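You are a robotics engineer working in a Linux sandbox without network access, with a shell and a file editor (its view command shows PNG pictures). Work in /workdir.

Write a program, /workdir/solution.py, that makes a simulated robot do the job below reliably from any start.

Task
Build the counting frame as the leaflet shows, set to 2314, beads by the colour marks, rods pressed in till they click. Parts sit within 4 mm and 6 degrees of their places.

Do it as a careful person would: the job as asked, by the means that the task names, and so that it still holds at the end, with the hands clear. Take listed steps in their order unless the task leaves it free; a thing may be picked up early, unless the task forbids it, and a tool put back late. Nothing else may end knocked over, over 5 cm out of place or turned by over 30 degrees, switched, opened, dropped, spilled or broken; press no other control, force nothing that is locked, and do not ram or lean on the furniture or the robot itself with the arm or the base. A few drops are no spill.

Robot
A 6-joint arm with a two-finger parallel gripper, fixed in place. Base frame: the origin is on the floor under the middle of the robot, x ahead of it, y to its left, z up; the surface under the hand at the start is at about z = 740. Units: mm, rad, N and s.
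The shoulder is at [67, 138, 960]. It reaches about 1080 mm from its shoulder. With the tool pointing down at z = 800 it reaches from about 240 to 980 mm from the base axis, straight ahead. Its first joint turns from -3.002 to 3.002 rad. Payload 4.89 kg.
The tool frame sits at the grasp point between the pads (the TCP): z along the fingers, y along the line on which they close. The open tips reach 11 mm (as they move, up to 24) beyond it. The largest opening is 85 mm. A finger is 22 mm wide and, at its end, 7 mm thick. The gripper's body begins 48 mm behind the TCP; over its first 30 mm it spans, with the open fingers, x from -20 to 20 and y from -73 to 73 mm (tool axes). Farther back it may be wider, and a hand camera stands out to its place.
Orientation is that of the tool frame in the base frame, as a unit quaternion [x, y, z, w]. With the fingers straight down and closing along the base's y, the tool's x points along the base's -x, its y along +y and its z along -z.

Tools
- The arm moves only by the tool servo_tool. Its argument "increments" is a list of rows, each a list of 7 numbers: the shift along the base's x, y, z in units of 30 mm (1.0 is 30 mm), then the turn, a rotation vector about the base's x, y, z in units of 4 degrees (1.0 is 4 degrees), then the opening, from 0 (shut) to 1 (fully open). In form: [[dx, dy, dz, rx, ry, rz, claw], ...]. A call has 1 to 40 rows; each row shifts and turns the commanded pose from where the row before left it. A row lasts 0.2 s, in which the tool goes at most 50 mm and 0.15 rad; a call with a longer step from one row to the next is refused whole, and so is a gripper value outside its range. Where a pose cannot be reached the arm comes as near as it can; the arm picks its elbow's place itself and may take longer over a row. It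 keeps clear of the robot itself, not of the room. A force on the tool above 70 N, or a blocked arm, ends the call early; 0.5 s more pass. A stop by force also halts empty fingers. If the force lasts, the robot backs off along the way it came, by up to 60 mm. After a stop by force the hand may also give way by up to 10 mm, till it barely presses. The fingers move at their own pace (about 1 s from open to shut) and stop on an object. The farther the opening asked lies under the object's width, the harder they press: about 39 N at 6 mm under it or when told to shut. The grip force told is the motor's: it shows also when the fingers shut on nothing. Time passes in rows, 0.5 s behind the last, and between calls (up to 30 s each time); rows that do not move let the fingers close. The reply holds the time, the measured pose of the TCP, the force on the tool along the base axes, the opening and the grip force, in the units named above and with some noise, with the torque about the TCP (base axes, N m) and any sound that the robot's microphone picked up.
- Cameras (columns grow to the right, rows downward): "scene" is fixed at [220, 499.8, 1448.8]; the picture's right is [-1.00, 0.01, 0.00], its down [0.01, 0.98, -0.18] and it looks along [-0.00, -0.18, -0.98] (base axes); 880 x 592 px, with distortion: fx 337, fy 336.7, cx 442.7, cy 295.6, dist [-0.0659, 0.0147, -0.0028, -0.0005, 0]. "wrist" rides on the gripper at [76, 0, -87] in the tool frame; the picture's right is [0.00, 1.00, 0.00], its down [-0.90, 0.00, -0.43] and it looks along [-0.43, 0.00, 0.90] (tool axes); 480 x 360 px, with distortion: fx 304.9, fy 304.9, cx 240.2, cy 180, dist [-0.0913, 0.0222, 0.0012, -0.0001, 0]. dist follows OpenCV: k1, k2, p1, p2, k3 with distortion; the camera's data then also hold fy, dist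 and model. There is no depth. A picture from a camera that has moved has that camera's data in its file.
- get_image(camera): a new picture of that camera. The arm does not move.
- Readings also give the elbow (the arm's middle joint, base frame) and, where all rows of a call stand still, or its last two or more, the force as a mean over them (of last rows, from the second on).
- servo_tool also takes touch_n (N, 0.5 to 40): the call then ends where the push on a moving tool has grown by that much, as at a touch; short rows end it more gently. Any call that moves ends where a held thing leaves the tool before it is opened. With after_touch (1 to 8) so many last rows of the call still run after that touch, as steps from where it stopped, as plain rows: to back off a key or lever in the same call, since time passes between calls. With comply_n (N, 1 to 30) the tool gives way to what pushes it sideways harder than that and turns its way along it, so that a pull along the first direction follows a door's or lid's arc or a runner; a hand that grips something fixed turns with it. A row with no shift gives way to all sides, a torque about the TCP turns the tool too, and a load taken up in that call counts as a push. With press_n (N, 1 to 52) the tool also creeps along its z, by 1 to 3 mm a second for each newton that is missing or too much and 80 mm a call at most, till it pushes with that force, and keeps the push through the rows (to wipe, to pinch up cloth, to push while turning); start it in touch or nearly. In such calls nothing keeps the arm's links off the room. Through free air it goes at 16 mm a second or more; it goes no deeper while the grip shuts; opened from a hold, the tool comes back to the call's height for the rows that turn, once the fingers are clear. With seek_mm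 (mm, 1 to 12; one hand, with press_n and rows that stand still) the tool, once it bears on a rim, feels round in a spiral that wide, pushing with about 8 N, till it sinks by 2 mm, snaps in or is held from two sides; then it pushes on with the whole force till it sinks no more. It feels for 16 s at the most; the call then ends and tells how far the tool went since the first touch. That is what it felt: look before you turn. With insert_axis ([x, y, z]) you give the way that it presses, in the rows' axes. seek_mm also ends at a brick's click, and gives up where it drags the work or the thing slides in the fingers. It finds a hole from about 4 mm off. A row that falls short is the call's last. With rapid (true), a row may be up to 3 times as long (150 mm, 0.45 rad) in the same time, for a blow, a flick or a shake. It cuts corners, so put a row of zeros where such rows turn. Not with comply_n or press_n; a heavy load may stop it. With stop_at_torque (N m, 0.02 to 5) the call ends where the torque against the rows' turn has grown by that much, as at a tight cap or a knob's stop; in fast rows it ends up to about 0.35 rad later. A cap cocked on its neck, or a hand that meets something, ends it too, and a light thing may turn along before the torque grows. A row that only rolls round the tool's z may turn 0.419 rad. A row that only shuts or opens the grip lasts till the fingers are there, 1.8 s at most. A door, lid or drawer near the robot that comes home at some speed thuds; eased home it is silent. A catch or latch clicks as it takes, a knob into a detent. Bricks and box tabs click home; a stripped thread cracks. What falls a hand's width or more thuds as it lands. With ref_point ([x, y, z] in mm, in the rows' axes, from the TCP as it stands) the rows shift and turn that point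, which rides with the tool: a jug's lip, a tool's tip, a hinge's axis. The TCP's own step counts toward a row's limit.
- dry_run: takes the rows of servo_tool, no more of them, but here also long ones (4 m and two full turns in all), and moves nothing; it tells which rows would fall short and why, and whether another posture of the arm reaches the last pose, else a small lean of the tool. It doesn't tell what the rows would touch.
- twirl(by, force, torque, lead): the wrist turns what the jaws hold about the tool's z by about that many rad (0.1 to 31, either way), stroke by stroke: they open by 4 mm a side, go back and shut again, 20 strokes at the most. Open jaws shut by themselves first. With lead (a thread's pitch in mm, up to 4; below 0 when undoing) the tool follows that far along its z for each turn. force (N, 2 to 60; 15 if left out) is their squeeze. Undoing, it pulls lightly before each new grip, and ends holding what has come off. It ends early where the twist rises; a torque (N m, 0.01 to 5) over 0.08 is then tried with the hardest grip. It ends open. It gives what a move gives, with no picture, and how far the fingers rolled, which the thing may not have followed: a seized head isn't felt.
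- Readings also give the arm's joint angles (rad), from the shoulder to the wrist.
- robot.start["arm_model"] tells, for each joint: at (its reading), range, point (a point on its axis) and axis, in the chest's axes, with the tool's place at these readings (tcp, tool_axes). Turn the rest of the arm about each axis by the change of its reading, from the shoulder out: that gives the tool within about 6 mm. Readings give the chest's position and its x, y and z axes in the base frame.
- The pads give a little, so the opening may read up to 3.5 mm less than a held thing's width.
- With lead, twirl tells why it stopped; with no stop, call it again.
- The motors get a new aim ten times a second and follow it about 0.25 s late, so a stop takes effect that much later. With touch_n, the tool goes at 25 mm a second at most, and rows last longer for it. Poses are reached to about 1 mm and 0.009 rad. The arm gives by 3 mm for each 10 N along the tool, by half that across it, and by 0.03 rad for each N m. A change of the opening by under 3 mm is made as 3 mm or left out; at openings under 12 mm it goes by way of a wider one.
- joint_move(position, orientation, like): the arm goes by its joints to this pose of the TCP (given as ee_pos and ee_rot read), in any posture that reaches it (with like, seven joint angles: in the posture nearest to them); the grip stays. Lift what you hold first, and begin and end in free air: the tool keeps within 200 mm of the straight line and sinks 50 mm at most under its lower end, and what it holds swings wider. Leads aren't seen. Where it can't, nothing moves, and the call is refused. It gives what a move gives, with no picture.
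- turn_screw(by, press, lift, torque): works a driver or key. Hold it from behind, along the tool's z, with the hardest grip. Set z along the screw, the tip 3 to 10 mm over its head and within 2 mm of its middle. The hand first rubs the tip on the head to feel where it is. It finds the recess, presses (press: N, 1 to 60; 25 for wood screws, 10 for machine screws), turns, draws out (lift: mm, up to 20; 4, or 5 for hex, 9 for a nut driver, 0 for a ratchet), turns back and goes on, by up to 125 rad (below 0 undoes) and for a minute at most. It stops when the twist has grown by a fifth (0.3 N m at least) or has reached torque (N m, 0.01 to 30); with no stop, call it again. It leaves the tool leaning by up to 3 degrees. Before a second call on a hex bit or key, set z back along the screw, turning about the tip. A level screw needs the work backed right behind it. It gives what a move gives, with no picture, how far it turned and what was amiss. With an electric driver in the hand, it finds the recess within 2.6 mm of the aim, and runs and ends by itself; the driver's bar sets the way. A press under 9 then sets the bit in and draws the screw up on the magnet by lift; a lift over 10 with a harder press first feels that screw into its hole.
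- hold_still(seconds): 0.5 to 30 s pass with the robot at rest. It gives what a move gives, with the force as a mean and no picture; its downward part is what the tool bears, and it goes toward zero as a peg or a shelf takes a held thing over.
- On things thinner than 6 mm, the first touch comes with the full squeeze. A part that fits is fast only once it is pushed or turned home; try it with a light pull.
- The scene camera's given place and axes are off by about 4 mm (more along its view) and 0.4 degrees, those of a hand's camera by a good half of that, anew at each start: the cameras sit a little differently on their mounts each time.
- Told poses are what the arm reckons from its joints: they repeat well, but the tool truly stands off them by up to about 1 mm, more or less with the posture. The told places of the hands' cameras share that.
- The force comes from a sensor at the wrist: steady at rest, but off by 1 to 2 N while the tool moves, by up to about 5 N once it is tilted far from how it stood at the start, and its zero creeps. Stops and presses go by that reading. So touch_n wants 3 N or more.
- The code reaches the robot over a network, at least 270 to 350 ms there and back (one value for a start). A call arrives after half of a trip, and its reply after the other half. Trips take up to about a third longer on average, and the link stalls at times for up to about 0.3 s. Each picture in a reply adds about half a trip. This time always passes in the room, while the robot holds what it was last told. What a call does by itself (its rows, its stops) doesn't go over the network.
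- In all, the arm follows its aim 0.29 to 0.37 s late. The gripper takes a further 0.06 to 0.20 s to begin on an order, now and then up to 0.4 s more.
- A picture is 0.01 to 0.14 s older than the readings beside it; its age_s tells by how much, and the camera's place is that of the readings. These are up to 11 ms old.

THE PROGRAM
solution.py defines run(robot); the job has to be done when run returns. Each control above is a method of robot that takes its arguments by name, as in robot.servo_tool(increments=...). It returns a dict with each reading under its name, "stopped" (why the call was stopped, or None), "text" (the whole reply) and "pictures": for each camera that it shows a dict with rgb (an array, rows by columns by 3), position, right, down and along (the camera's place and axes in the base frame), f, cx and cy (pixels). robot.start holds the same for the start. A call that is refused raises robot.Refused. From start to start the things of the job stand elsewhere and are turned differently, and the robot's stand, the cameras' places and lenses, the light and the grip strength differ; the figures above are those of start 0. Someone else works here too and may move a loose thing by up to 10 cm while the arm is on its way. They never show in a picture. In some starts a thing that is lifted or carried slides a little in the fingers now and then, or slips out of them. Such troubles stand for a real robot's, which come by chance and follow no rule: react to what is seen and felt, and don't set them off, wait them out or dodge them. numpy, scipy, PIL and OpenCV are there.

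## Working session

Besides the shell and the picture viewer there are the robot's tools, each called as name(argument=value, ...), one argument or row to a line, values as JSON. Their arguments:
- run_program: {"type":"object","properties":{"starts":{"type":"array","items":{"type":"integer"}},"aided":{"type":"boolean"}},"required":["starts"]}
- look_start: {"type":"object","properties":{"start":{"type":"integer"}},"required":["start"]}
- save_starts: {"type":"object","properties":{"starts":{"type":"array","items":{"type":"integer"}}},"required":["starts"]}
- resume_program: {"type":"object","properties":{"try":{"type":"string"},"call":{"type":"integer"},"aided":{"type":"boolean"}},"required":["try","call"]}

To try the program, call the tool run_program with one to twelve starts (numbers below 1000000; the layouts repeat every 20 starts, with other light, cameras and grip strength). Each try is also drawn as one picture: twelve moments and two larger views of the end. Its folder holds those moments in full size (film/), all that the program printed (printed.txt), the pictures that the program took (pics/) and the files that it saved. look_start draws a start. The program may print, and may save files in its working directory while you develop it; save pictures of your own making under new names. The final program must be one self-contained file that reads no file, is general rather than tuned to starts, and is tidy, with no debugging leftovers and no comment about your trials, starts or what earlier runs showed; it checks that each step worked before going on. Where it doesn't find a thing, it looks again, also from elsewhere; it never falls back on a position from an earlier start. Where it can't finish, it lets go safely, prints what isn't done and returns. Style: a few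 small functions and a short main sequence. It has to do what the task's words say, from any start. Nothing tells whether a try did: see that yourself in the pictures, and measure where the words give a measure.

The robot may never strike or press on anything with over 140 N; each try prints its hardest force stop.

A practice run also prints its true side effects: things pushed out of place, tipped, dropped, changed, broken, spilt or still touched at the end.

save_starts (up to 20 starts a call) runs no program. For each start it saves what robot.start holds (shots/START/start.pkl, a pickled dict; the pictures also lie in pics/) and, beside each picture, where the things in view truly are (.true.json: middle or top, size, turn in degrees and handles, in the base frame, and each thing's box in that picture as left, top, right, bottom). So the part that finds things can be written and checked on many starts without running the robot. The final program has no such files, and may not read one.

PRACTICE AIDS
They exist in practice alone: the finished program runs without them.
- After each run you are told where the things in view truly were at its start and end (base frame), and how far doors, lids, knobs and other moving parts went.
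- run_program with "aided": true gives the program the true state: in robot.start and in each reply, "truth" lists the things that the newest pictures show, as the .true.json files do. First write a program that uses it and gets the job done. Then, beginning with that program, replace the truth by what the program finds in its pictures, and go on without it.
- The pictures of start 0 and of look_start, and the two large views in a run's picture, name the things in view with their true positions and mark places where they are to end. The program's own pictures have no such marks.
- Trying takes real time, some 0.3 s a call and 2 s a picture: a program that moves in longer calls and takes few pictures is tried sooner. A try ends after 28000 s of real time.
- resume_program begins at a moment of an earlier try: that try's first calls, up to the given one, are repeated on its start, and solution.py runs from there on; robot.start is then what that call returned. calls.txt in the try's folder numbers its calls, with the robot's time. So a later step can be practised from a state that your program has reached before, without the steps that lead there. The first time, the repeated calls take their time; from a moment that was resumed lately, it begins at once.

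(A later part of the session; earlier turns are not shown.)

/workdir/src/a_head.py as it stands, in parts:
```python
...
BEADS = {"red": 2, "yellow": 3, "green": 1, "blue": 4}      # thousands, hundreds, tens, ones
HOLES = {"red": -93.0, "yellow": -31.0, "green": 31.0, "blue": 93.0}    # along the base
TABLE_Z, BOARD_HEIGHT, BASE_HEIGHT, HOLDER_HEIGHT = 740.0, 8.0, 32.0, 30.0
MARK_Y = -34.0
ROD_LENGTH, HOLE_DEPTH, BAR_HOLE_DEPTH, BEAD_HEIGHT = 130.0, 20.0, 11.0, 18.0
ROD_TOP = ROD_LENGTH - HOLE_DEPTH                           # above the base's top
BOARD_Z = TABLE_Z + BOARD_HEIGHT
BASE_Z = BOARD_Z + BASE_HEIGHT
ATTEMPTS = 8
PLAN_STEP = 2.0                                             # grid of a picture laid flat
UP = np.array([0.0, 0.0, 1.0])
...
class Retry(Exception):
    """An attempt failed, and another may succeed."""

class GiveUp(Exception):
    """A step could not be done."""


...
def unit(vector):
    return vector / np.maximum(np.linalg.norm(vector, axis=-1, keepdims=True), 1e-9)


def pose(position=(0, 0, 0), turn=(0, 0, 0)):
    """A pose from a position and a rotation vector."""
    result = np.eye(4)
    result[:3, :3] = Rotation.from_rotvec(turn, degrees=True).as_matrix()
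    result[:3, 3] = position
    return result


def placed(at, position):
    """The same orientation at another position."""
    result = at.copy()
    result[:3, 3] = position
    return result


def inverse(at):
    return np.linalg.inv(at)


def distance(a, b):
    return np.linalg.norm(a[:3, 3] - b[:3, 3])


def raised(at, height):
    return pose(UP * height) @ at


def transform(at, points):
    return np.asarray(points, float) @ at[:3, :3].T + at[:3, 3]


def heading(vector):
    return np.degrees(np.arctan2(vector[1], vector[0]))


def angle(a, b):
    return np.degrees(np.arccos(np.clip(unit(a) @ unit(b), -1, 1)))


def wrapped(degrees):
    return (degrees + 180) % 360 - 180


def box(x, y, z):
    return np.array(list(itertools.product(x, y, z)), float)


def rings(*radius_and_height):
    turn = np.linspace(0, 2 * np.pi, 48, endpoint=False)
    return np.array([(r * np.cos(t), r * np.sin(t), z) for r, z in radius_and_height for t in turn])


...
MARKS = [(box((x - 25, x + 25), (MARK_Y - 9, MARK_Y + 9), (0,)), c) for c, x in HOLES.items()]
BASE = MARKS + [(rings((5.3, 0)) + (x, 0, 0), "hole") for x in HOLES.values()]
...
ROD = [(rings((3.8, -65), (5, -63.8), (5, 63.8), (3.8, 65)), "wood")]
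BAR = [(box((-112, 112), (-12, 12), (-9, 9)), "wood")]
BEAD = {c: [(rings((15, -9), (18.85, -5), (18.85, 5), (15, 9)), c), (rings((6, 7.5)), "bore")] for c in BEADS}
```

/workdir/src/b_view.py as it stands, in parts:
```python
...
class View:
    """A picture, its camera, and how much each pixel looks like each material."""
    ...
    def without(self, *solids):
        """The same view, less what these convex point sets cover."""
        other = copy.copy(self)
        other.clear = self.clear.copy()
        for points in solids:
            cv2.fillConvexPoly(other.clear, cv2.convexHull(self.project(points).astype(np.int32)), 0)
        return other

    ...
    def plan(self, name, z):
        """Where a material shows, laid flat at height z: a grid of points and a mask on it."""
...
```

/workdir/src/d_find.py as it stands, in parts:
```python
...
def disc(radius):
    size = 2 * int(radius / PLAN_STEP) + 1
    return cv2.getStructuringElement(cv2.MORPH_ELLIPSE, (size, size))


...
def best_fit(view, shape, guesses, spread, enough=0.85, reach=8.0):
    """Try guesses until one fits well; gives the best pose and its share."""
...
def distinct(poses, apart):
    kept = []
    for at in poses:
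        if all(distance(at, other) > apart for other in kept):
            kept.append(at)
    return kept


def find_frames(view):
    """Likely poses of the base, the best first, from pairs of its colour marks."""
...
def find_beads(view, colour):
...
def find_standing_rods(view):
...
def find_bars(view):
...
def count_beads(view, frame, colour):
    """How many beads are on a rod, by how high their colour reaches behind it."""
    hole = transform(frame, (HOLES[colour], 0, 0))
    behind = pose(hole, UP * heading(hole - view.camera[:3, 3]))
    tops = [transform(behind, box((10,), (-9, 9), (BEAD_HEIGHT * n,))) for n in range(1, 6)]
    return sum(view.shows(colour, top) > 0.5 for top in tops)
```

```bash
cd /workdir && cat > src/c_hand.py <<'E'


# ---------------------------------------------------------------- the arm

def hand(point, yaw, pitch=0.0):
    """The tool at a point, fingers down, facing yaw, with its tip leaning that way by pitch."""
    return pose(point, UP * yaw) @ pose(turn=(0, 180 - pitch, 0))


def backed(at, length):
    return at @ pose((0, 0, -length))


def tip_depth(opening):
    """How far the fingertips reach beyond the TCP."""
    return np.interp(opening, (10, 24, 37, 50, 60, 85), (24.5, 24.1, 23, 21.1, 19, 11))


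def fingers(opening):
    """The pads and their links as convex point sets in the tool's axes."""
    half, tip = opening / 2, tip_depth(opening)
    pad = np.vstack([box((-11.5, 11.5), (half, half + 8), (tip + 0.5,)),
                     box((-11.5, 11.5), (half, half + 16), (tip - 38,))])
    link = np.vstack([box((-9, 9), (half, half + 20), (tip - 36,)), box((-17, 17), (13, 70), (-60,))])
    return [part * (1, side, 1) for part in (pad, link) for side in (-1, 1)]


def reachable(at):
    """Whether upper arm and forearm reach this pose of the tool with some bend left."""
    wrist = backed(at, 242)[:3, 3] - SHOULDER_AXIS
    out = np.sqrt(max(wrist[:2] @ wrist[:2] - 134 ** 2, 1))
    bearing = np.arctan2(wrist[1], wrist[0]) - np.arctan2(134, out)
    lean = np.arctan2(at[:2, 2] @ (np.cos(bearing), np.sin(bearing)), -at[2, 2])
    return np.hypot(out - 100 * np.cos(lean), wrist[2] - 100 * np.sin(lean)) < 800


def within_reach(at):
    """The same place, with the tool leaning outward as far as the arm needs."""
    side = unit(np.cross(at[:3, 3], UP))
    leaning = (placed(pose(turn=side * lean) @ at, at[:3, 3]) for lean in range(0, 46, 2))
    return next(filter(reachable, leaning), at)


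def rows_between(start, goal, step):
    """Increments along a straight line, turning by way of the middle of the wrist's range."""
    neutral = Rotation.from_matrix(hand(goal[:3, 3], heading(goal[:3, 3]))[:3, :3])
    a, b = ((Rotation.from_matrix(at[:3, :3]) * neutral.inv()).as_rotvec() for at in (start, goal))
    count = int(max(distance(start, goal) / step, np.linalg.norm(b - a) / 0.12)) + 1
    turns = Rotation.from_rotvec(np.linspace(a, b, count + 1))
    shifts = np.tile((goal - start)[:3, 3] / count, (count, 1))
    return np.hstack([shifts / 30, (turns[1:] * turns[:-1].inv()).as_rotvec(degrees=True) / 4])


class Arm:
    """The arm with its gripper and wrist camera."""

    def __init__(self, robot):
        self.robot = robot
        self.opening = min(robot.start["width"], 85.0)
        self.held = None                        # pose of the held part in the tool's axes
        self.clicked = False
        self.cast, self.mount, self.drift = None, np.eye(4), np.zeros(3)
        self.note(robot.start)

    def note(self, reply):
        self.tool = pose(reply["ee_pos"], Rotation.from_quat(reply["ee_rot"]).as_rotvec(degrees=True))
        self.width, self.force = reply["width"], np.array(reply["force"])
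        self.clicked |= bool(re.search("heard.*(snap|click)", reply["text"]))

    def send(self, rows, **options):
        """Run rows; tells whether they were stopped."""
        increments = [[*map(float, row), self.opening / 85] for row in rows]
        reply = self.robot.servo_tool(increments=increments, **options)
        self.note(reply)
        if self.held is not None and (self.width < 4 or "left the tool" in reply["text"]):
            self.held = None
            raise Dropped("the part slipped out of the fingers")
        return bool(reply["stopped"])

    def move(self, goal, step=35.0, **options):
        rows = rows_between(self.tool, goal, step)
        return any(self.send(rows[first:first + 40], **options) for first in range(0, len(rows), 40))

    def settle(self, goal):
        """Move, and correct what is left."""
        for _ in range(4):
            self.move(goal, 20)
            if distance(self.tool, goal) < 0.5 and angle(self.tool[:3, 2], goal[:3, 2]) < 0.3:
                break

    def feel(self, goal, step=4.0, force=4.0):
        """Go slowly until something is touched; gives the length of the way that is left."""
        self.move(goal, step, touch_n=force)
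        return distance(self.tool, goal)

    def press(self, force):
        self.send(np.zeros((6, 6)), press_n=force)

    def grip(self, opening):
        self.held, self.opening = None, opening
        self.send(np.zeros((2, 6)))

    def travel(self, goal, hang=30.0):
        """Go up, over the rods, and down; hang is how far things reach below the TCP."""
        height = BASE_Z + ROD_TOP + 25 + hang
        for at in (self.tool, goal):
            if at[2, 3] < height - 3:
                self.move(within_reach(raised(at, height - at[2, 3])))
        self.move(within_reach(goal))

    def look(self):
        picture = self.robot.get_image(camera="wrist")["pictures"]["wrist"]
        view = View(picture, self.tool[:3, 3], 420, self.cast, self.mount, self.drift)
        return view.without(*(transform(self.tool, part) for part in fingers(self.width)))
E
cat > src/e_grasp.py <<'E'


# ---------------------------------------------------------------- choosing a grasp

def settled(bead):
    """A bead's pose with its z upward; one that lies flat is put level on what it lies on."""
    if bead[2, 2] < 0:
        bead = bead @ pose(turn=(180, 0, 0))
    if angle(bead[:3, 2], UP) > 6:
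        return bead
    levels = np.array([TABLE_Z, BOARD_Z, BASE_Z]) + BEAD_HEIGHT / 2
    gap = min(levels - bead[2, 3], key=abs)
    return pose(bead[:3, 3] + UP * gap * (abs(gap) < 4), UP * heading(bead[:3, 0]))


def pinch(part, width, skew):
    """The tool on a bead or the bar, as low as the fingertips can go, pitched by skew."""
    edge = np.clip(11 * np.tan(np.radians(skew)), -11, 11)
    lift = 1.5 + (11 - abs(edge)) * abs(np.sin(np.radians(skew)))
    return part @ hand((0, 0, lift - BEAD_HEIGHT / 2), 0, skew) @ pose((-edge, 0, -tip_depth(width)))


def bead_grasps(bead):
    """Ways to take a bead: its pose turned to the hand, the tool's pose, and a cost."""
    tilt, slope = angle(bead[:3, 2], UP), heading(bead[:3, 2])
    sides = [(slope, tilt), (slope + 180, -tilt)] if tilt > 6 else [(yaw, 0) for yaw in range(0, 360, 15)]
    for yaw, lean in sides:
        part = pose(bead[:3, 3], UP * yaw) @ pose(turn=(0, lean, 0))
        if tilt > 55:
            yield part, backed(hand(bead[:3, 3], yaw), 12), 0
            continue
        for skew in range(-30, 31, 5):
            yield part, pinch(part, 37, skew), 0.2 * abs(skew) + 6 * (abs(skew) > MOST_SKEW)


def rod_grasps(rod):
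    for yaw in range(0, 360, 15):
        part = pose(rod[:3, 3], UP * yaw)
        for skew in range(0, 16, 3):
            yield part, part @ hand((0, 0, ROD_LENGTH / 2 - 24), 0, skew), 0.2 * skew


def bar_grasps(bar):
    """The bar is taken off its middle, so that the camera sees its near end."""
    for part in (bar, bar @ pose(turn=UP * 180)):
        yield part, pinch(part @ pose((-40, 0, 0)), 24, 0), 0


def clutter(view):
    """Points on whatever shows on the table; broad things are taken to be tall as well."""
    points, mask = view.plan("thing", BOARD_Z + BEAD_HEIGHT)
    low, broad = (cv2.morphologyEx(mask, cv2.MORPH_OPEN, disc(r)) > 0 for r in (3, 30))
    return np.vstack([points[low][::3], points[broad][::7] + UP * 50])


def crowding(tool, opening, obstacles):
    """How far obstacles reach into the room that the hand needs on its way down to a pose."""
    x, y, z = transform(inverse(tool), obstacles).T
    tip = tip_depth(opening)
    room = [(-11, 11, opening / 2 + 8, tip, 8), (-13, 13, opening / 2 + 26, tip - 34, 6),
            (-20, 20, 73, -48, 10), (-50, 100, 45, -66, 10)]
    gaps = [np.max([x0 - x, x - x1, abs(y) - wide, z - deep], axis=0).min(initial=99) - margin
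            for x0, x1, wide, deep, margin in room]
    return -np.minimum(gaps, 0).sum()


def choose_grasp(grasps, opening, obstacles, facing, blocked):
    """The cheapest grasp that is in reach and has room; blocked ones are tried last."""
    def cost(grasp):
        _, tool, own = grasp
        yaw = heading(tool[:3, 1]) - 90
        tried = sum(distance(tool, b) < 25 and abs(tool[:3, 1] @ b[:3, 1]) > 0.8 for b in blocked)
        return own + 0.02 * abs(wrapped(yaw - facing)) + crowding(tool, opening, obstacles) + 12 * tried

    usable = [g for g in grasps if reachable(g[1]) and reachable(backed(g[1], APPROACH))
              and abs(wrapped(heading(g[1][:3, 1]) - 90 - heading(g[1][:3, 3]))) < 150]
    if not usable:
        raise Retry("the part is out of reach")
    return min(usable, key=cost)[:2]
E
cat > src/f_work.py <<'E'


# ---------------------------------------------------------------- the work on the table

class Work:
    """What is known of the frame and of the loose parts, and the ways to find and fetch them."""

    def __init__(self, arm):
        self.arm, self.frame = arm, None
        self.stacks = {}                        # beads on each rod that stands
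        self.leads = {kind: [] for kind in SHAPES}
        self.blocked = []

    @property
    def facing(self):
        return heading(self.frame[:3, 1])

    def at(self, x, y, z, turn=0.0):
        return self.frame @ pose((x, y, z), UP * (90 + turn))

    def view_from(self, x, y, z, turn=0.0, pitch=0.0):
        self.arm.travel(self.at(x, y, z, turn) @ hand((0, 0, 0), 0, pitch), self.hang)
        return self.arm.look()

    @property
    def hang(self):
        return 30.0 if self.arm.held is None else 30.0 + 2.1 * max(self.arm.held[2, 3] - 20, 0) + 40 * (self.arm.held[2, 3] > 32)

    def columns(self):
        """The rods that stand and the beads on them, as convex point sets."""
        solids = []
        for colour, count in self.stacks.items():
            hole = self.frame @ pose((HOLES[colour], 0, 0))
            solids.append(transform(hole, rings(*((7, z) for z in range(0, 111, 10)))))
            if count:
                solids.append(transform(hole, rings(*((21, z) for z in range(0, 18 * count + 1, 9)))))
        return solids

    def track_frame(self, view):
        frame, share = fit(view.without(*self.columns()), BASE, self.frame, (4, 4, 0.1, 0, 0, 1))
        if share > 0.55:
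            self.frame = frame
        return share > 0.55

    def find_frame(self, views):
        """Find the base in these views or from other places, and measure it from above."""
        start = placed(self.arm.tool, self.arm.tool[:3, 3] * (1, 1, 0) + UP * 1090)
        around = (self.look_from(hand(transform(pose(turn=UP * turn), start[:3, 3]), heading(start[:3, 3]) + turn))
                  for turn in (0, 25, 50, -25, -50))
        for view in itertools.chain(views, around):
            for self.frame in find_frames(view)[:2]:
                above = self.view_from(0, -20, 200)
                for self.frame in find_frames(above)[:1]:
                    if self.track_frame(above) and self.track_frame(above):
                        return above
        raise GiveUp("the base is nowhere to be seen")

    def look_from(self, at):
        self.arm.travel(at, self.hang)
        return self.arm.look()

    def calibrate(self):
        arm, views, offsets = self.arm, [], []
        for spot in ((0, 0, 170), (0, -40, 110, 0, 20), (0, 0, 90, 90), (0, 0, 80), (0, 0, 90, -90), (0, 30, 120, 0, -20)):
            arm.move(within_reach(self.at(*spot[:4]) @ hand((0, 0, 0), 0, *spot[4:])))
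            views.append(arm.look())
            offsets.append(views[-1].told[:3, 3] - transform(arm.tool, CAMERA_IN_TOOL))
        result = calibrate(views, self.frame)
        if result is None or result[2] > 0.45:
            raise Retry("the views of the base disagree")
        arm.mount, arm.drift = result[0], np.mean(offsets, axis=0)
        self.frame = pose(-arm.drift) @ result[1]

    def loose(self, view, kind):
        """The loose parts of a kind that a view shows around the frame."""
        view = view.without(*self.columns())
        if kind in BEADS:
            parts = map(settled, find_beads(view.without(*(transform(self.frame, m) for m, _ in MARKS)), kind))
        elif kind == "rod":
            parts = find_standing_rods(view)
        else:
            parts = find_bars(view.without(transform(self.frame, BASE_BLOCK)))
        return [at for at in parts if np.all(abs(transform(inverse(self.frame), at[:3, 3])[:2] - (0, -110)) < (560, 300))]

    def survey(self, spots):
        if self.arm.held is None:
            self.arm.opening = 85.0
        found = {kind: [] for kind in SHAPES}
        for x, y in spots:
            view = self.view_from(x, y, 300)
            for kind in SHAPES:
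                found[kind] += self.loose(view, kind)
        self.leads = {kind: sorted(distinct(parts, 22), key=lambda at: np.linalg.norm(at[:2, 3]))
                      for kind, parts in found.items()}

    def locate(self, kind):
        """Find a part of this kind and look at it from above: gives it, its like, and the view."""
        for spots in ((), *SURVEYS):
            if spots:
                self.survey(spots)
            leads = self.leads[kind]
            for _ in range(12):
                if not leads:
                    break
                lead = leads.pop(0)
                x, y, _ = transform(inverse(self.frame), lead[:3, 3])
                view = self.view_from(x, y - 25, 190)
                parts = sorted(self.loose(view, kind), key=lambda at: distance(at, lead))
                if parts:
                    leads[:] = distinct([parts[0]] + leads, 22)
                    if np.linalg.norm((parts[0] - lead)[:2, 3]) < 40:
                        return parts[0], parts[1:], view
        raise Retry("no such part is in sight")

    def fetch(self, kind):
        """Grip a part, after a last look at it from close by."""
        arm, shape, (narrowest, widest, opening) = self.arm, SHAPES[kind], GRIPS.get(kind, GRIPS["bead"])
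        part, others, view = self.locate(kind)
        own = transform(part, shape[0][0] * 1.0) 
        base = transform(self.frame, BASE_BLOCK)
        obstacles = np.vstack([clutter(view.without(base, transform(part, shape[0][0] + 2 * np.sign(shape[0][0])))),
                               transform(self.frame, box(range(-135, 136, 10), range(-47, 48, 10), (0,))),
                               *self.columns(), *(transform(at, shape[0][0]) for at in others)])
        obstacles = obstacles[obstacles[:, 2] > own[:, 2].min() + 4]
        grasps = {"rod": rod_grasps, "bar": bar_grasps}.get(kind, bead_grasps)(part)
        part, tool = choose_grasp(grasps, opening, obstacles, self.facing, self.blocked)
        held = inverse(tool) @ part
        arm.opening = opening
        arm.travel(backed(tool, APPROACH))
        seen, share = fit(arm.look(), shape, part, LOOSE_SPREAD.get(kind, LOOSE_SPREAD["bead"]))
        if share < 0.4 or np.linalg.norm((seen - part)[:2, 3]) > 8:
            raise Retry("the part has moved")
        tool = (settled(seen) if kind in BEADS else seen) @ inverse(held)
        if arm.feel(tool, 5, 5) > 3:
            self.blocked.append(tool)
            arm.move(backed(tool, APPROACH))
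            raise Retry("something is in the fingers' way")
        arm.grip(0)
        if not 4 < arm.width < widest:
            arm.grip(opening)
            arm.move(backed(tool, APPROACH))
            raise Retry("the fingers missed the part")
        arm.held = held
        self.leads[kind].pop(0)
        arm.move(within_reach(raised(tool, 35)), 15)

    def measure(self, kind, spot):
        """Hold the part at a spot by the frame and measure both; tells whether the part fits its shape."""
        arm = self.arm
        view = self.look_from(spot @ inverse(arm.held))
        shape = [(transform(arm.held, points), name) for points, name in SHAPES[kind]]
        slides = [arm.tool @ pose((0, 0, drop), (0, turn, 0)) for drop, turn in SLIDES.get(kind, SLIDES["bead"])]
        tool, share = best_fit(view, shape, slides, (2, 0.5, 4, 0.7, 5, 0.5), 0.8)
        if share > ENOUGH.get(kind, ENOUGH["bead"]):
            arm.held = inverse(arm.tool) @ tool @ arm.held
        if not self.track_frame(view.without(transform(tool, shape[0][0]))):
            self.find_frame([view])
            raise Retry("the base has moved")
        return share > ENOUGH.get(kind, ENOUGH["bead"])

    def lower(self, goal, gap, short):
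        """Feel the held part down from gap above its goal, trying beside it where it meets a rim."""
        arm = self.arm
        for x, y in ((0, 0), (1.5, 0), (-1.5, 0), (0, 1.5), (0, -1.5), (3, 0), (-3, 0)):
            tool = goal @ pose((x, y, 0)) @ inverse(arm.held)
            arm.settle(raised(tool, gap))
            if arm.feel(tool, 3) < short:
                return
        arm.move(raised(tool, gap + 15))
        raise Retry("the part does not go in")

    def put_down(self, pitch=0.0):
        """Lay the held part on a free place in front of the base."""
        arm = self.arm
        things = clutter(self.view_from(0, -90, 260))[:, :2]
        spots = transform(self.frame, box(range(-240, 241, 15), range(-150, -79, 10), (-BASE_HEIGHT,)))
        spot = max(spots, key=lambda p: np.linalg.norm(things - p[:2], axis=1).min(initial=45) - 0.02 * np.linalg.norm(p))
        tool = backed(hand(spot, self.facing, pitch), 20)
        arm.travel(raised(tool, self.hang + 15), self.hang)
        arm.feel(tool)
        arm.move(raised(arm.tool, 2))
        arm.grip(min(arm.width + 20, 85))
        arm.move(backed(arm.tool, APPROACH))
        return pose(spot)
E
cat > src/g_job.py <<'E'


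# ---------------------------------------------------------------- the steps

def tap(work, x, height, force):
    """Press down on the frame with closed fingers; gives the height above the base that was met."""
    arm = work.arm
    tool = backed(work.at(x, 0, height, -90) @ hand((0, 0, 0), 0), tip_depth(0))
    arm.opening = 0.0
    arm.travel(raised(tool, 30))
    arm.settle(raised(tool, 22))
    met = None
    if arm.feel(raised(tool, -6), 2) > 1.5:
        arm.press(force)
        met = arm.tool[2, 3] - tip_depth(0) - work.frame[2, 3]
    arm.move(raised(tool, 30))
    return met


def set_rod(work, colour):
    arm, x = work.arm, HOLES[colour]
    if arm.held is None:
        work.fetch("rod")
    if not work.measure("rod", work.at(x, MARK_Y - 9, ROD_LENGTH / 2 + 22)):
        raise Retry("the rod cannot be made out in the fingers")
    arm.clicked = False
    work.lower(work.at(x, 0, ROD_TOP - ROD_LENGTH / 2 - 3), HOLE_DEPTH + 9, 12)
    arm.press(16)
    arm.grip(GRIPS["rod"][2])
    arm.move(raised(arm.tool, 65))
    work.stacks[colour] = 0
    for force in (20, 30):
        if not arm.clicked:
            tap(work, x, ROD_TOP, force)


def count_stack(work, colour):
    work.arm.opening = 85.0
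    view = work.view_from(HOLES[colour] / 2, -55, 185)
    if not work.track_frame(view):
        work.find_frame([view])
        raise Retry("the base has moved")
    work.stacks[colour] = count_beads(view, work.frame, colour)
    return work.stacks[colour]


def add_bead(work, colour, number):
    arm, x = work.arm, HOLES[colour]
    turn = 90 * np.sign(x)
    if arm.held is None:
        if count_stack(work, colour) >= number:
            return
        work.fetch(colour)
    skew = angle(arm.held[:3, 2], -UP)
    if skew > MOST_SKEW + 5 or arm.width < 33 or not work.measure(colour, work.at(x, STAGE_Y, ROD_TOP + 30, turn)):
        work.leads[colour].insert(0, work.put_down(-35 if skew > 55 else 0))
        raise Retry("the bead sat crooked in the fingers")
    height = max(ROD_TOP - 57, BEAD_HEIGHT * (number - 0.5) + 3)
    arm.move(work.at(x, 0, ROD_TOP + 25, turn) @ inverse(arm.held))
    work.lower(work.at(x, 0, height, turn), ROD_TOP + 15 - height, ROD_TOP - 15 - height)
    arm.grip(GRIPS["bead"][2])
    arm.move(raised(arm.tool, 100))
    if count_stack(work, colour) < number:
        raise Retry("the bead is not on its rod")


def set_bar(work):
    arm = work.arm
    if arm.held is None:
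        work.fetch("bar")
    turn = 90 * np.sign(wrapped(heading(arm.tool[:3, 1]) - 90 - work.facing))
    if not work.measure("bar", work.at(0, STAGE_Y, ROD_TOP + 30, turn)):
        raise Retry("the bar cannot be made out in the fingers")
    seat = ROD_TOP - BAR_HOLE_DEPTH + 9
    arm.move(work.at(0, 0, ROD_TOP + 25, turn) @ inverse(arm.held))
    work.lower(work.at(0, 0, seat - 2, turn), BAR_HOLE_DEPTH + 8, 6)
    arm.grip(GRIPS["bar"][2])
    arm.move(raised(arm.tool, 50))
    heights = [tap(work, x, seat + 9, 6) for x in (-78, 78)]
    if any(height is None or abs(height - seat - 9) > 3 for height in heights):
        raise Retry("the bar is not down on the rods")


def find_base(work):
    robot, arm = work.arm.robot, work.arm
    views = [View(picture, arm.tool[:3, 3], 800) for picture in robot.start["pictures"].values()]
    arm.cast = work.find_frame(views).cast
    work.calibrate()


def persevere(step, work, *arguments):
    for _ in range(ATTEMPTS):
        try:
            return step(work, *arguments)
        except Retry as trouble:
            reason = trouble
    raise GiveUp(reason)


def run(robot):
    work = Work(Arm(robot))
    steps = [("finding the base", find_base)]
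    steps += [(f"the {colour} rod", set_rod, colour) for colour in HOLES]
    steps += [(f"{colour} bead {n + 1}", add_bead, colour, n + 1) for colour in BEADS for n in range(BEADS[colour])]
    steps += [("the top bar", set_bar)]
    try:
        while steps:
            persevere(steps[0][1], work, *steps[0][2:])
            steps.pop(0)
    except GiveUp as reason:
        print(f"Stopped, as {reason}. Not done: {', '.join(step[0] for step in steps)}.")
        if work.arm.held is not None:
            work.put_down()
    if work.frame is not None:
        work.arm.travel(work.at(0, -140, 260) @ hand((0, 0, 0), 0))
E
python3 - <<'E'
s=open('/workdir/src/a_head.py').read()
s=s.replace('''class GiveUp''','''class Dropped(Retry):
    """The held part has left the fingers."""


class GiveUp''')
s=s.replace('PLAN_STEP =','''SHOULDER_AXIS, CAMERA_IN_TOOL = (60.0, 0.0, 960.0), (75.7, 0.0, -86.7)
APPROACH, MOST_SKEW, STAGE_Y = 50.0, 15, -85.0
GRIPS = {"rod": (8, 12, 30.0), "bead": (33, 41, 52.0), "bar": (21, 27, 44.0)}
LOOSE_SPREAD = {"rod": (1.5, 1.5, 0.3, 0.1, 0.1, 0), "bead": (5, 5, 5, 8, 8, 0), "bar": (5, 5, 2, 0, 1, 2)}
SLIDES = {"rod": [(0, 0), (6, 0), (12, 0), (18, 0), (0, 6), (0, -6)], "bead": [(0, 0), (5, 0), (0, 20), (0, -20)], "bar": [(0, 0), (5, 0), (0, 5), (0, -5)]}
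ENOUGH = {"rod": 0.2, "bead": 0.6, "bar": 0.6}
SURVEYS = (((-250, -110), (0, -110), (250, -110)),
           ((360, -30), (130, 0), (-130, 0), (-360, -60), (-250, -260), (0, -260), (250, -260)))
PLAN_STEP =''')
s=s.rstrip('\n')+'''
SHAPES = {"rod": ROD, **BEAD, "bar": BAR}
BASE_BLOCK = box((-137, 137), (-49, 49), (-BASE_HEIGHT, 0))
'''
open('/workdir/src/a_head.py','w').write(s)
E
cat > dev/dbg.py <<'E'


# ======== development logging (not part of the final program)
import pickle, traceback, time as _time
np.set_printoptions(precision=2, suppress=True, linewidth=200)
_LOG = open("log.txt", "w"); _S = {"n": 0, "o": None, "calls": 0, "ev": []}
def _log(*a): print(f"[{_S['calls']} {_S['o']['clock'] if _S['o'] else 0:.0f}]", *a, file=_LOG, flush=True)
def _rv(T): return Rotation.from_matrix(T[:3, :3]).as_rotvec(degrees=True)
def _p(T): return f"{T[:3, 3]} {_rv(T)}"
_SKIP = ('clock','ee_pos','ee_rot','force','wrist_torque','width','grip_force','joint angles','elbow','chest position','chest axes',"joints allow a turn about the tool's z of",'mean force')
class _Robot:
    def __init__(s, r): s.r = r; s.start = r.start; _S["o"] = r.start
    def __getattr__(s, n): return getattr(s.r, n)
    def servo_tool(s, **k):
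        o = s.r.servo_tool(**k); _S["o"] = o; _S["calls"] += 1
        extra = [l for l in o['text'].split('\n') if l.split(':')[0] not in _SKIP]
        if extra or len(k) > 1: _log("   servo", {a: b for a, b in k.items() if a != "increments"}, np.array(o["ee_pos"]), "F", o["force"], "w", o["width"], str(extra)[:150])
        if "thud" in o["text"]: _S["ev"].append(f"thud@{_S['calls']}")
        return o
    def get_image(s, **k):
        _S["calls"] += 1; _S["pic"] = s.r.get_image(**k); return _S["pic"]
_look = Arm.look
def look(self):
    v = _look(self); _S["n"] += 1
    pic = dict(_S["pic"]["pictures"]["wrist"]); del pic["rgb"]
    cv2.imwrite(f"v{_S['calls']:03d}.png", _S["pic"]["pictures"]["wrist"]["rgb"][..., ::-1])
    pickle.dump(dict(pic=pic, tool=self.tool, width=self.width, cast=self.cast, mount=self.mount, drift=self.drift, held=self.held, frame=_S["work"].frame, stacks=dict(_S["work"].stacks), truth=_S["pic"].get("truth")), open(f"v{_S['calls']:03d}.pkl", "wb"))
    return v
Arm.look = look
def _wrap(owner, name, show=lambda r, *a: ""):
    f = getattr(owner, name) if owner else globals()[name]
    def g(*a, **k):
        try: r = f(*a, **k)
        except (Retry, GiveUp) as e:
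            _log(name, [x for x in a if isinstance(x, (str, int))], "RAISED", repr(e))
            if owner is None and name in _STEPS: _S["ev"].append(f"{name}{[x for x in a if isinstance(x, (str, int))]}@{_S['calls']}:{e}")
            raise
        _log(name, [x for x in a if isinstance(x, (str, int))], show(r, *a)); return r
    setattr(owner, name, g) if owner else globals().__setitem__(name, g)
_STEPS = ("set_rod", "add_bead", "set_bar", "find_base")
for _n in _STEPS: _wrap(None, _n)
_wrap(None, "tap", lambda r, *a: r)
_wrap(None, "calibrate", lambda r, *a: r and f"{_p(r[0])} {_p(r[1])} {r[2]:.2f}")
_wrap(None, "count_stack", lambda r, *a: r)
_wrap(None, "choose_grasp", lambda r, g, o, obs, *a: f"part {_p(r[0])} yaw {heading(r[1][:3,1])-90:.0f} held {_p(inverse(r[1]) @ r[0] @ pose(turn=(0,180,0)))} crowd {crowding(r[1], o, obs):.1f}")
_wrap(Work, "survey", lambda r, w, *a: {k: [tuple(transform(inverse(w.frame), p[:3, 3]).round().astype(int).tolist()) for p in v] for k, v in w.leads.items()})
_wrap(Work, "fetch", lambda r, w, *a: w.arm.width)
_wrap(Work, "find_frame", lambda r, w, *a: _p(w.frame))
_wrap(Work, "put_down")
_wrap(Work, "measure", lambda r, w, *a: f"{r} held {_p(w.arm.held @ pose(turn=(0,180,0)))} frame {_p(w.frame)}")
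_wrap(Arm, "settle", lambda r, a, g: f"err {(a.tool - g)[:3, 3]} {angle(a.tool[:3,2], g[:3,2]):.2f}")
_wrap(Arm, "feel", lambda r, a, g, *_: f"left {r:.1f} err {(a.tool - g)[:3, 3]}")
_fit = fit
def fit(*a, **k):
    r = _fit(*a, **k); c = traceback.extract_stack(limit=3)
    if c[1].name in ("fetch", "track_frame") or c[0].name == "measure": _log("   fit", c[1].name, f"share {r[1]:.2f} moved", _p(inverse(a[2]) @ r[0]))
    return r
_init = Work.__init__
def _winit(self, *a): _init(self, *a); _S["work"] = self
Work.__init__ = _winit
_run = run
def run(robot):
    try: _run(_Robot(robot))
    except Exception: print(traceback.format_exc()[-700:])
    print("calls", _S["calls"], "t", _S["o"]["clock"], "events", _S["ev"])
E
cat > dev/build.sh <<'E'
#!/bin/sh
cd /workdir; cat src/*.py > solution.py; [ "$1" = final ] || cat dev/dbg.py >> solution.py; python3 -m py_compile solution.py && wc -l solution.py
E
chmod +x dev/build.sh; dev/build.sh
```

```text
973 solution.py
```

run_program(
  starts=[0],
)

```text
start 0: the program ran to its end; ended at 763 s after 414 calls; force stops 0; side effects: none; picture: runs/008_start0/film.png
truly, at the start (base frame, mm): counting bead middle [629.0, 424.0, 757.0], turned -45.0 degrees; counting bead middle [133.0, 628.0, 757.0], turned -36.0 degrees; counting bead middle [702.0, 224.0, 749.0], turned 92.0 degrees; counting bead middle [212.0, 665.0, 757.0], turned -45.0 degrees; counting bead middle [484.0, 286.0, 757.0], turned -45.0 degrees; counting bead middle [776.0, 301.0, 749.0], turned 80.0 degrees; counting bead middle [260.0, 603.0, 757.0], turned -45.0 degrees; counting bead middle [593.0, 225.0, 757.0], turned -153.0 degrees; counting bead middle [211.0, 543.0, 757.0], turned -45.0 degrees; counting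 bead middle [559.0, 354.0, 757.0], turned -45.0 degrees; top bar middle [353.0, 424.0, 757.0], turned -42.0 degrees; wooden rod middle [274.0, 721.0, 821.0], turned -135.0 degrees; wooden rod middle [311.0, 758.0, 821.0], turned -135.0 degrees; wooden rod middle [311.0, 685.0, 821.0], turned -135.0 degrees; wooden rod middle [348.0, 721.0, 821.0], turned -135.0 degrees
truly, at the end (base frame, mm): counting bead middle [384.0, 587.0, 807.0], turned -137.0 degrees; counting bead middle [384.0, 586.0, 789.0], turned -120.0 degrees; counting bead middle [428.0, 542.0, 825.0], turned 1.0 degrees; counting bead middle [427.0, 542.0, 807.0], turned -135.0 degrees; counting bead middle [427.0, 542.0, 789.0], turned 174.0 degrees; counting bead middle [471.0, 499.0, 789.0], turned 176.0 degrees; counting bead middle [514.0, 454.0, 825.0], turned 46.0 degrees; counting bead middle [515.0, 453.0, 807.0], turned -63.0 degrees; counting bead middle [515.0, 453.0, 789.0], turned 45.0 degrees; counting bead middle [515.0, 455.0, 843.0], turned 63.0 degrees; top bar middle [449.0, 520.0, 888.0], turned -45.0 degrees; wooden rod middle [515.0, 454.0, 825.0], turned -135.0 degrees; wooden rod middle [383.0, 586.0, 825.0], turned -134.0 degrees; wooden rod middle [471.0, 498.0, 825.0], turned -135.0 degrees; counting frame base middle [449.0, 520.0, 764.0], turned -45.0 degrees; craft board middle [421.0, 492.0, 744.0], turned -45.0 degrees
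calls 414 t 763.0 events ["set_rod['green']@105:the part does not go in", "add_bead['yellow', 1]@194:something is in the fingers' way"]
```

```bash
cd /workdir && cut -c1-190 runs/008_start0/log.txt | head -130
```

```text
[2 4]    fit track_frame share 0.99 moved [-0.37  0.11 -0.07] [ 0.   -0.    0.13]
[2 4]    fit track_frame share 0.99 moved [ 0.    0.01 -0.06] [ 0. -0.  0.]
[2 4] find_frame [] [450.93 521.33 779.87] [  0.    -0.   -44.87]
[14 26] calibrate [] [-0.44 -0.65 -1.64] [0.06 0.04 0.08] [449.85 520.32 780.25] [ -0.    -0.   -44.98] 0.20
[14 26] find_base [] 
[21 40] survey [] {'rod': [(-213, 19, 40), (-266, 19, 41), (-214, 71, 41), (-266, 71, 40)], 'red': [(-300, -146, -31), (198, 63, -31)], 'yellow': [(199, -138, -39), (-270, -61, -35), (391, -
[23 46] choose_grasp [] part [310.8  684.76 819.98] [ 0.  0. 45.] yaw 45 held [ 0.  0. 41.] [0. 0. 0.] crowd -0.0
[26 51]    fit fetch share 0.81 moved [ 0.35 -0.02  0.06] [-0.05  0.   -0.  ]
[27 55]    servo {'touch_n': 5} [310.6 685.  860.5] F [0.2, 0.3, 0.1] w 30.4 []
[27 55] feel [5, 5] left 0.7 err [-0.44 -0.02 -0.54]
[29 58] fetch ['rod'] 9.5
[33 64]    fit best_fit share 0.57 moved [ 0.01  0.4  -0.34] [ 0.15 -0.05  0.01]
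[33 64]    fit best_fit share 0.56 moved [-0.7   0.39 -5.71] [0.14 0.23 0.01]
[33 64]    fit best_fit share 0.56 moved [ -1.41   0.37 -11.11] [0.13 0.5  0.01]
[33 64]    fit best_fit share 0.35 moved [-0.3   0.38 -0.58] [ 0.2   1.96 -0.  ]
[33 64]    fit best_fit share 0.47 moved [-1.72  0.38  1.96] [ 0.17 -0.63 -0.02]
[33 64]    fit best_fit share 0.56 moved [ 0.24  0.4  -0.63] [0.15 5.84 0.01]
[33 64]    fit track_frame share 0.99 moved [ 0.03  0.08 -0.03] [-0.    0.    0.03]
[33 64] measure ['rod'] True held [-0.02  0.3  40.66] [ 0.15 -0.05  0.01] frame [448.7  519.9  779.84] [ -0.    -0.   -44.96]
[35 68] settle [] err [-0.08  0.36  0.31] 0.23
[36 71]    servo {'touch_n': 4.0} [383.2 585.8 865.8] F [-0.1, 0.6, 0.8] w 9.5 ["stopped in row 10: the force on the tool changed by as much as was asked; the commanded pose now lies on the 
[36 71] feel [3] left 3.3 err [0.02 0.46 3.31]
[37 74]    servo {'press_n': 16} [383.4 586.  864.8] F [-2.2, -2.4, 15.5] w 9.5 ['heard: snap']
[39 77] set_rod ['red'] 
[42 80] choose_grasp [] part [274.46 721.7  820.38] [ 0.  0. 45.] yaw 45 held [ 0.  0. 41.] [0. 0. 0.] crowd -0.0
[45 84]    fit fetch share 0.84 moved [-0.2   0.24  0.  ] [-0.1 -0.  -0. ]
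[46 88]    servo {'touch_n': 5} [273.9 721.6 860.8] F [0.5, 0.4, -0.1] w 30.4 []
[46 88] feel [5, 5] left 0.6 err [-0.19 -0.18 -0.58]
[48 92] fetch ['rod'] 9.5
[52 98]    fit best_fit share 0.52 moved [ 0.31  0.32 -0.5 ] [0.08 0.26 0.01]
[52 98]    fit best_fit share 0.50 moved [-0.51  0.31 -5.78] [0.07 0.57 0.01]
[52 98]    fit best_fit share 0.52 moved [ -1.45   0.3  -10.96] [0.08 0.93 0.01]
[52 98]    fit best_fit share 0.35 moved [-0.06  0.3  -1.31] [0.1  1.43 0.  ]
[52 98]    fit best_fit share 0.44 moved [-1.28  0.29  1.58] [ 0.12 -1.23 -0.02]
[52 98]    fit best_fit share 0.52 moved [ 0.51  0.32 -0.81] [0.08 6.14 0.01]
[52 98]    fit track_frame share 0.99 moved [0.  0.2 0. ] [-0.   -0.   -0.01]
[52 98] measure ['rod'] True held [ 0.5   0.26 40.5 ] [0.08 0.26 0.01] frame [448.84 520.05 779.84] [ -0.    -0.   -44.97]
[56 104] settle [] err [-0.26  0.35 -0.65] 0.30
[57 108]    servo {'touch_n': 4.0} [427.6 542.2 866.7] F [0.1, 0.0, 0.6] w 9.5 ["stopped in row 10: the force on the tool changed by as much as was asked; the commanded pose now lies on the 
[57 108] feel [3] left 4.4 err [0.24 0.25 4.35]
[58 110]    servo {'press_n': 16} [427.7 542.  865. ] F [-2.5, -2.4, 15.1] w 9.5 ['heard: snap']
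[60 114] set_rod ['yellow'] 
[63 117] choose_grasp [] part [347.9  721.47 820.32] [ 0.  0. 45.] yaw 45 held [ 0.  0. 41.] [0. 0. 0.] crowd -0.0
[66 121]    fit fetch share 0.84 moved [-0.13  0.25 -0.04] [-0.07 -0.01  0.  ]
[67 124]    servo {'touch_n': 5} [347.  721.6 861.1] F [0.8, -0.2, 0.2] w 30.4 []
[67 124] feel [5, 5] left 0.6 err [-0.59  0.01 -0.18]
[69 128] fetch ['rod'] 9.5
[73 135]    fit best_fit share 0.48 moved [ 0.06  0.1  -1.19] [0.2  0.03 0.01]
[73 135]    fit best_fit share 0.46 moved [-0.84  0.1  -6.41] [0.2  0.37 0.01]
[73 135]    fit best_fit share 0.48 moved [ -1.82   0.08 -11.55] [0.18 0.74 0.01]
[73 135]    fit best_fit share 0.25 moved [ 0.23 -0.02  0.47] [ 0.18  1.24 -0.  ]
[73 135]    fit best_fit share 0.40 moved [-1.49  0.06  1.06] [ 0.23 -0.62 -0.02]
[73 135]    fit best_fit share 0.48 moved [ 0.26  0.1  -1.54] [0.2  5.89 0.01]
[73 135]    fit track_frame share 0.99 moved [0.05 0.18 0.01] [-0.    0.    0.03]
[73 135] measure ['rod'] True held [ 0.08 -0.04 39.81] [0.2  0.03 0.01] frame [449.01 520.14 779.86] [ -0.    -0.   -44.94]
[77 141] settle [] err [-0.16  0.59  0.03] 0.22
[78 143]    servo {'touch_n': 4.0} [471.  498.4 883.8] F [0.5, 0.2, -0.1] w 9.5 ["stopped in row 5: the force on the tool changed by as much as was asked; the commanded pose now lies on the 
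[78 143] feel [3] left 22.1 err [-0.06  0.19 22.13]
[82 148] settle [] err [-0.22 -0.38 -0.77] 0.23
[83 150]    servo {'touch_n': 4.0} [472.1 498.9 884.2] F [0.2, 0.0, -0.3] w 9.5 ["stopped in row 5: the force on the tool changed by as much as was asked; the commanded pose now lies on the 
[83 150] feel [3] left 22.5 err [-0.02 -0.38 22.53]
[85 152] settle [] err [-0.2  -0.05  0.03] 0.23
[86 154]    servo {'touch_n': 4.0} [469.9 497.1 883.8] F [0.7, 0.1, -0.8] w 9.5 ["stopped in row 5: the force on the tool changed by as much as was asked; the commanded pose now lies on the 
[86 154] feel [3] left 22.1 err [-0.1  -0.05 22.13]
[90 159] settle [] err [ 0.4  -0.07  0.53] 0.23
[91 161]    servo {'touch_n': 4.0} [470.9 498.8 884.2] F [0.7, 0.2, 0.0] w 9.5 ["stopped in row 5: the force on the tool changed by as much as was asked; the commanded pose now lies on the r
[91 161] feel [3] left 22.6 err [ 0.9  -0.47 22.53]
[94 165] settle [] err [-0.33 -0.25  0.03] 0.18
[95 167]    servo {'touch_n': 4.0} [471.9 497.  884.1] F [1.0, 0.2, -0.7] w 9.5 ["stopped in row 5: the force on the tool changed by as much as was asked; the commanded pose now lies on the 
[95 167] feel [3] left 22.4 err [-0.23 -0.15 22.43]
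[99 172] settle [] err [ 0.22 -0.44 -0.77] 0.18
[100 174]    servo {'touch_n': 4.0} [473.6 500.1 884.9] F [0.4, -0.1, -0.3] w 9.5 ["stopped in row 4: the force on the tool changed by as much as was asked; the commanded pose now lies on th
[100 174] feel [3] left 23.2 err [ 0.42 -0.24 23.23]
[103 178] settle [] err [-0.14  0.31  0.23] 0.18
[104 179]    servo {'touch_n': 4.0} [468.5 496.2 885. ] F [0.8, 0.5, 0.0] w 9.5 ["stopped in row 4: the force on the tool changed by as much as was asked; the commanded pose now lies on the 
[104 179] feel [3] left 23.3 err [-0.44  0.11 23.33]
[105 181] set_rod ['green'] RAISED Retry('the part does not go in')
[109 186]    fit best_fit share 0.53 moved [0.18 0.4  0.18] [-0.12 -0.04  0.01]
[109 186]    fit best_fit share 0.53 moved [-0.59  0.39 -5.14] [-0.12  0.25  0.01]
[109 186]    fit best_fit share 0.50 moved [ -1.47   0.38 -10.37] [-0.13  0.59  0.01]
[109 186]    fit best_fit share 0.35 moved [-0.4   0.33 -1.27] [-0.14  1.75  0.  ]
[109 186]    fit best_fit share 0.45 moved [-1.42  0.4   2.33] [-0.1  -1.25 -0.02]
[109 186]    fit best_fit share 0.53 moved [ 0.42  0.4  -0.08] [-0.12  5.86  0.01]
[109 186]    fit track_frame share 0.99 moved [-0.25 -0.44  0.01] [-0.    0.   -0.05]
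[109 186] measure ['rod'] True held [ 0.22  0.44 39.99] [ 0.08 -0.02  0.02] frame [448.52 520.   779.87] [ -0.  -0. -45.]
[113 192] settle [] err [-0.56  1.    0.64] 0.09
[114 196]    servo {'touch_n': 4.0} [471.2 498.1 866.4] F [1.1, 0.1, 0.0] w 9.5 ["stopped in row 10: the force on the tool changed by as much as was asked; the commanded pose now lies on the
[114 196] feel [3] left 4.5 err [0.24 0.2  4.54]
[115 198]    servo {'press_n': 16} [471.1 498.  865.1] F [-1.8, -2.2, 15.2] w 9.5 ['heard: snap']
[117 202] set_rod ['green'] 
[120 206] choose_grasp [] part [310.76 758.13 820.58] [ 0.  0. 45.] yaw 45 held [ 0.  0. 41.] [0. 0. 0.] crowd -0.0
[123 209]    fit fetch share 0.83 moved [ 0.05 -0.07 -0.03] [-0.06 -0.    0.  ]
[124 213]    servo {'touch_n': 5} [311.4 758.2 861.3] F [1.2, 0.7, -0.3] w 30.4 []
[124 213] feel [5, 5] left 0.6 err [ 0.59  0.06 -0.25]
[126 217] fetch ['rod'] 9.5
[130 224]    fit best_fit share 0.56 moved [0.35 0.53 0.49] [ 0.13 -0.09  0.01]
[130 224]    fit best_fit share 0.56 moved [-0.45  0.52 -4.8 ] [0.12 0.21 0.01]
[130 224]    fit best_fit share 0.57 moved [ -1.25   0.51 -10.09] [0.12 0.52 0.01]
[130 224]    fit best_fit share 0.38 moved [-3.    0.39 -7.55] [ 0.06  4.8  -0.  ]
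[130 224]    fit best_fit share 0.46 moved [-1.95  0.54  3.18] [ 0.18 -0.7  -0.02]
[130 224]    fit best_fit share 0.56 moved [0.6  0.54 0.22] [0.13 5.82 0.  ]
[130 224]    fit track_frame share 0.99 moved [ 0.    0.17 -0.  ] [-0.    0.   -0.02]
[130 224] measure ['rod'] True held [-0.88  0.42 42.91] [0.12 0.52 0.01] frame [448.64 520.12 779.87] [ -0.     0.   -45.02]
[134 231] settle [] err [-0.44  0.12 -0.87] 0.19
[135 234]    servo {'touch_n': 4.0} [513.6 452.6 866.9] F [1.1, 0.6, 0.5] w 9.5 ["stopped in row 10: the force on the tool changed by as much as was asked; the commanded pose now lies on the
[135 234] feel [3] left 2.2 err [-0.24 -0.48  2.13]
[136 236]    servo {'press_n': 16} [514.3 453.3 865.7] F [0.8, 1.2, 17.3] w 9.5 ['heard: snap']
[138 240] set_rod ['blue'] 
[141 244]    fit track_frame share 0.97 moved [0.28 0.16 0.  ] [-0.   -0.    0.04]
[141 244] count_stack ['red'] 0
[143 248] choose_grasp [] part [134.91 630.11 749.  ] [ 0.  0. 45.] yaw 45 held [ 0.   0.  15.5] [0. 0. 0.] crowd -0.0
[146 252]    fit fetch share 0.97 moved [-2.88  0.35  7.33] [ 0.72 -0.08 -0.  ]
[147 256]    servo {'touch_n': 5} [132.  628.  772.5] F [0.9, 0.8, 0.1] w 52.0 []
[147 256] feel [5, 5] left 0.7 err [-0.63 -0.32  0.  ]
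[149 259] fetch ['red'] 37.6
[153 266]    fit best_fit share 0.88 moved [-0.84  0.05 -0.12] [-0.1   0.99  0.02]
[153 266]    fit track_frame share 1.00 moved [-0.13 -0.18 -0.01] [-0.   -0.    0.03]
[153 266] measure ['red'] True held [-0.57  0.08 15.37] [-0.1   0.99  0.02] frame [448.73 519.99 779.86] [ -0.     0.   -44.94]
[156 272] settle [] err [-0.27 -0.04 -0.22] 0.18
[157 277]    servo {'touch_n': 4.0} [382.5 586.3 848.3] F [1.3, 0.6, -0.1] w 37.3 []
[157 277] feel [3] left 0.2 err [0.23 0.06 0.08]
[161 285]    fit track_frame share 0.99 moved [ 0.18  0.22 -0.01] [-0.   -0.   -0.02]
[161 285] count_stack ['red'] 1
[161 285] add_bead ['red', 1] 
[163 287]    fit track_frame share 0.98 moved [-0.04 -0.02 -0.01] [-0.    0.    0.02]
[163 287] count_stack ['red'] 1
[165 290] choose_grasp [] part [631.32 426.81 749.  ] [ 0.  0. 45.] yaw 45 held [ 0.   0.  15.5] [0. 0. 0.] crowd -0.0
[168 295]    fit fetch share 0.97 moved [-3.2   0.24  8.04] [-1.36  1.01 -0.  ]
[169 299]    servo {'touch_n': 5} [628.5 424.5 772.7] F [1.0, 1.3, -0.6] w 52.4 []
[169 299] feel [5, 5] left 0.5 err [-0.38 -0.22  0.2 ]
```

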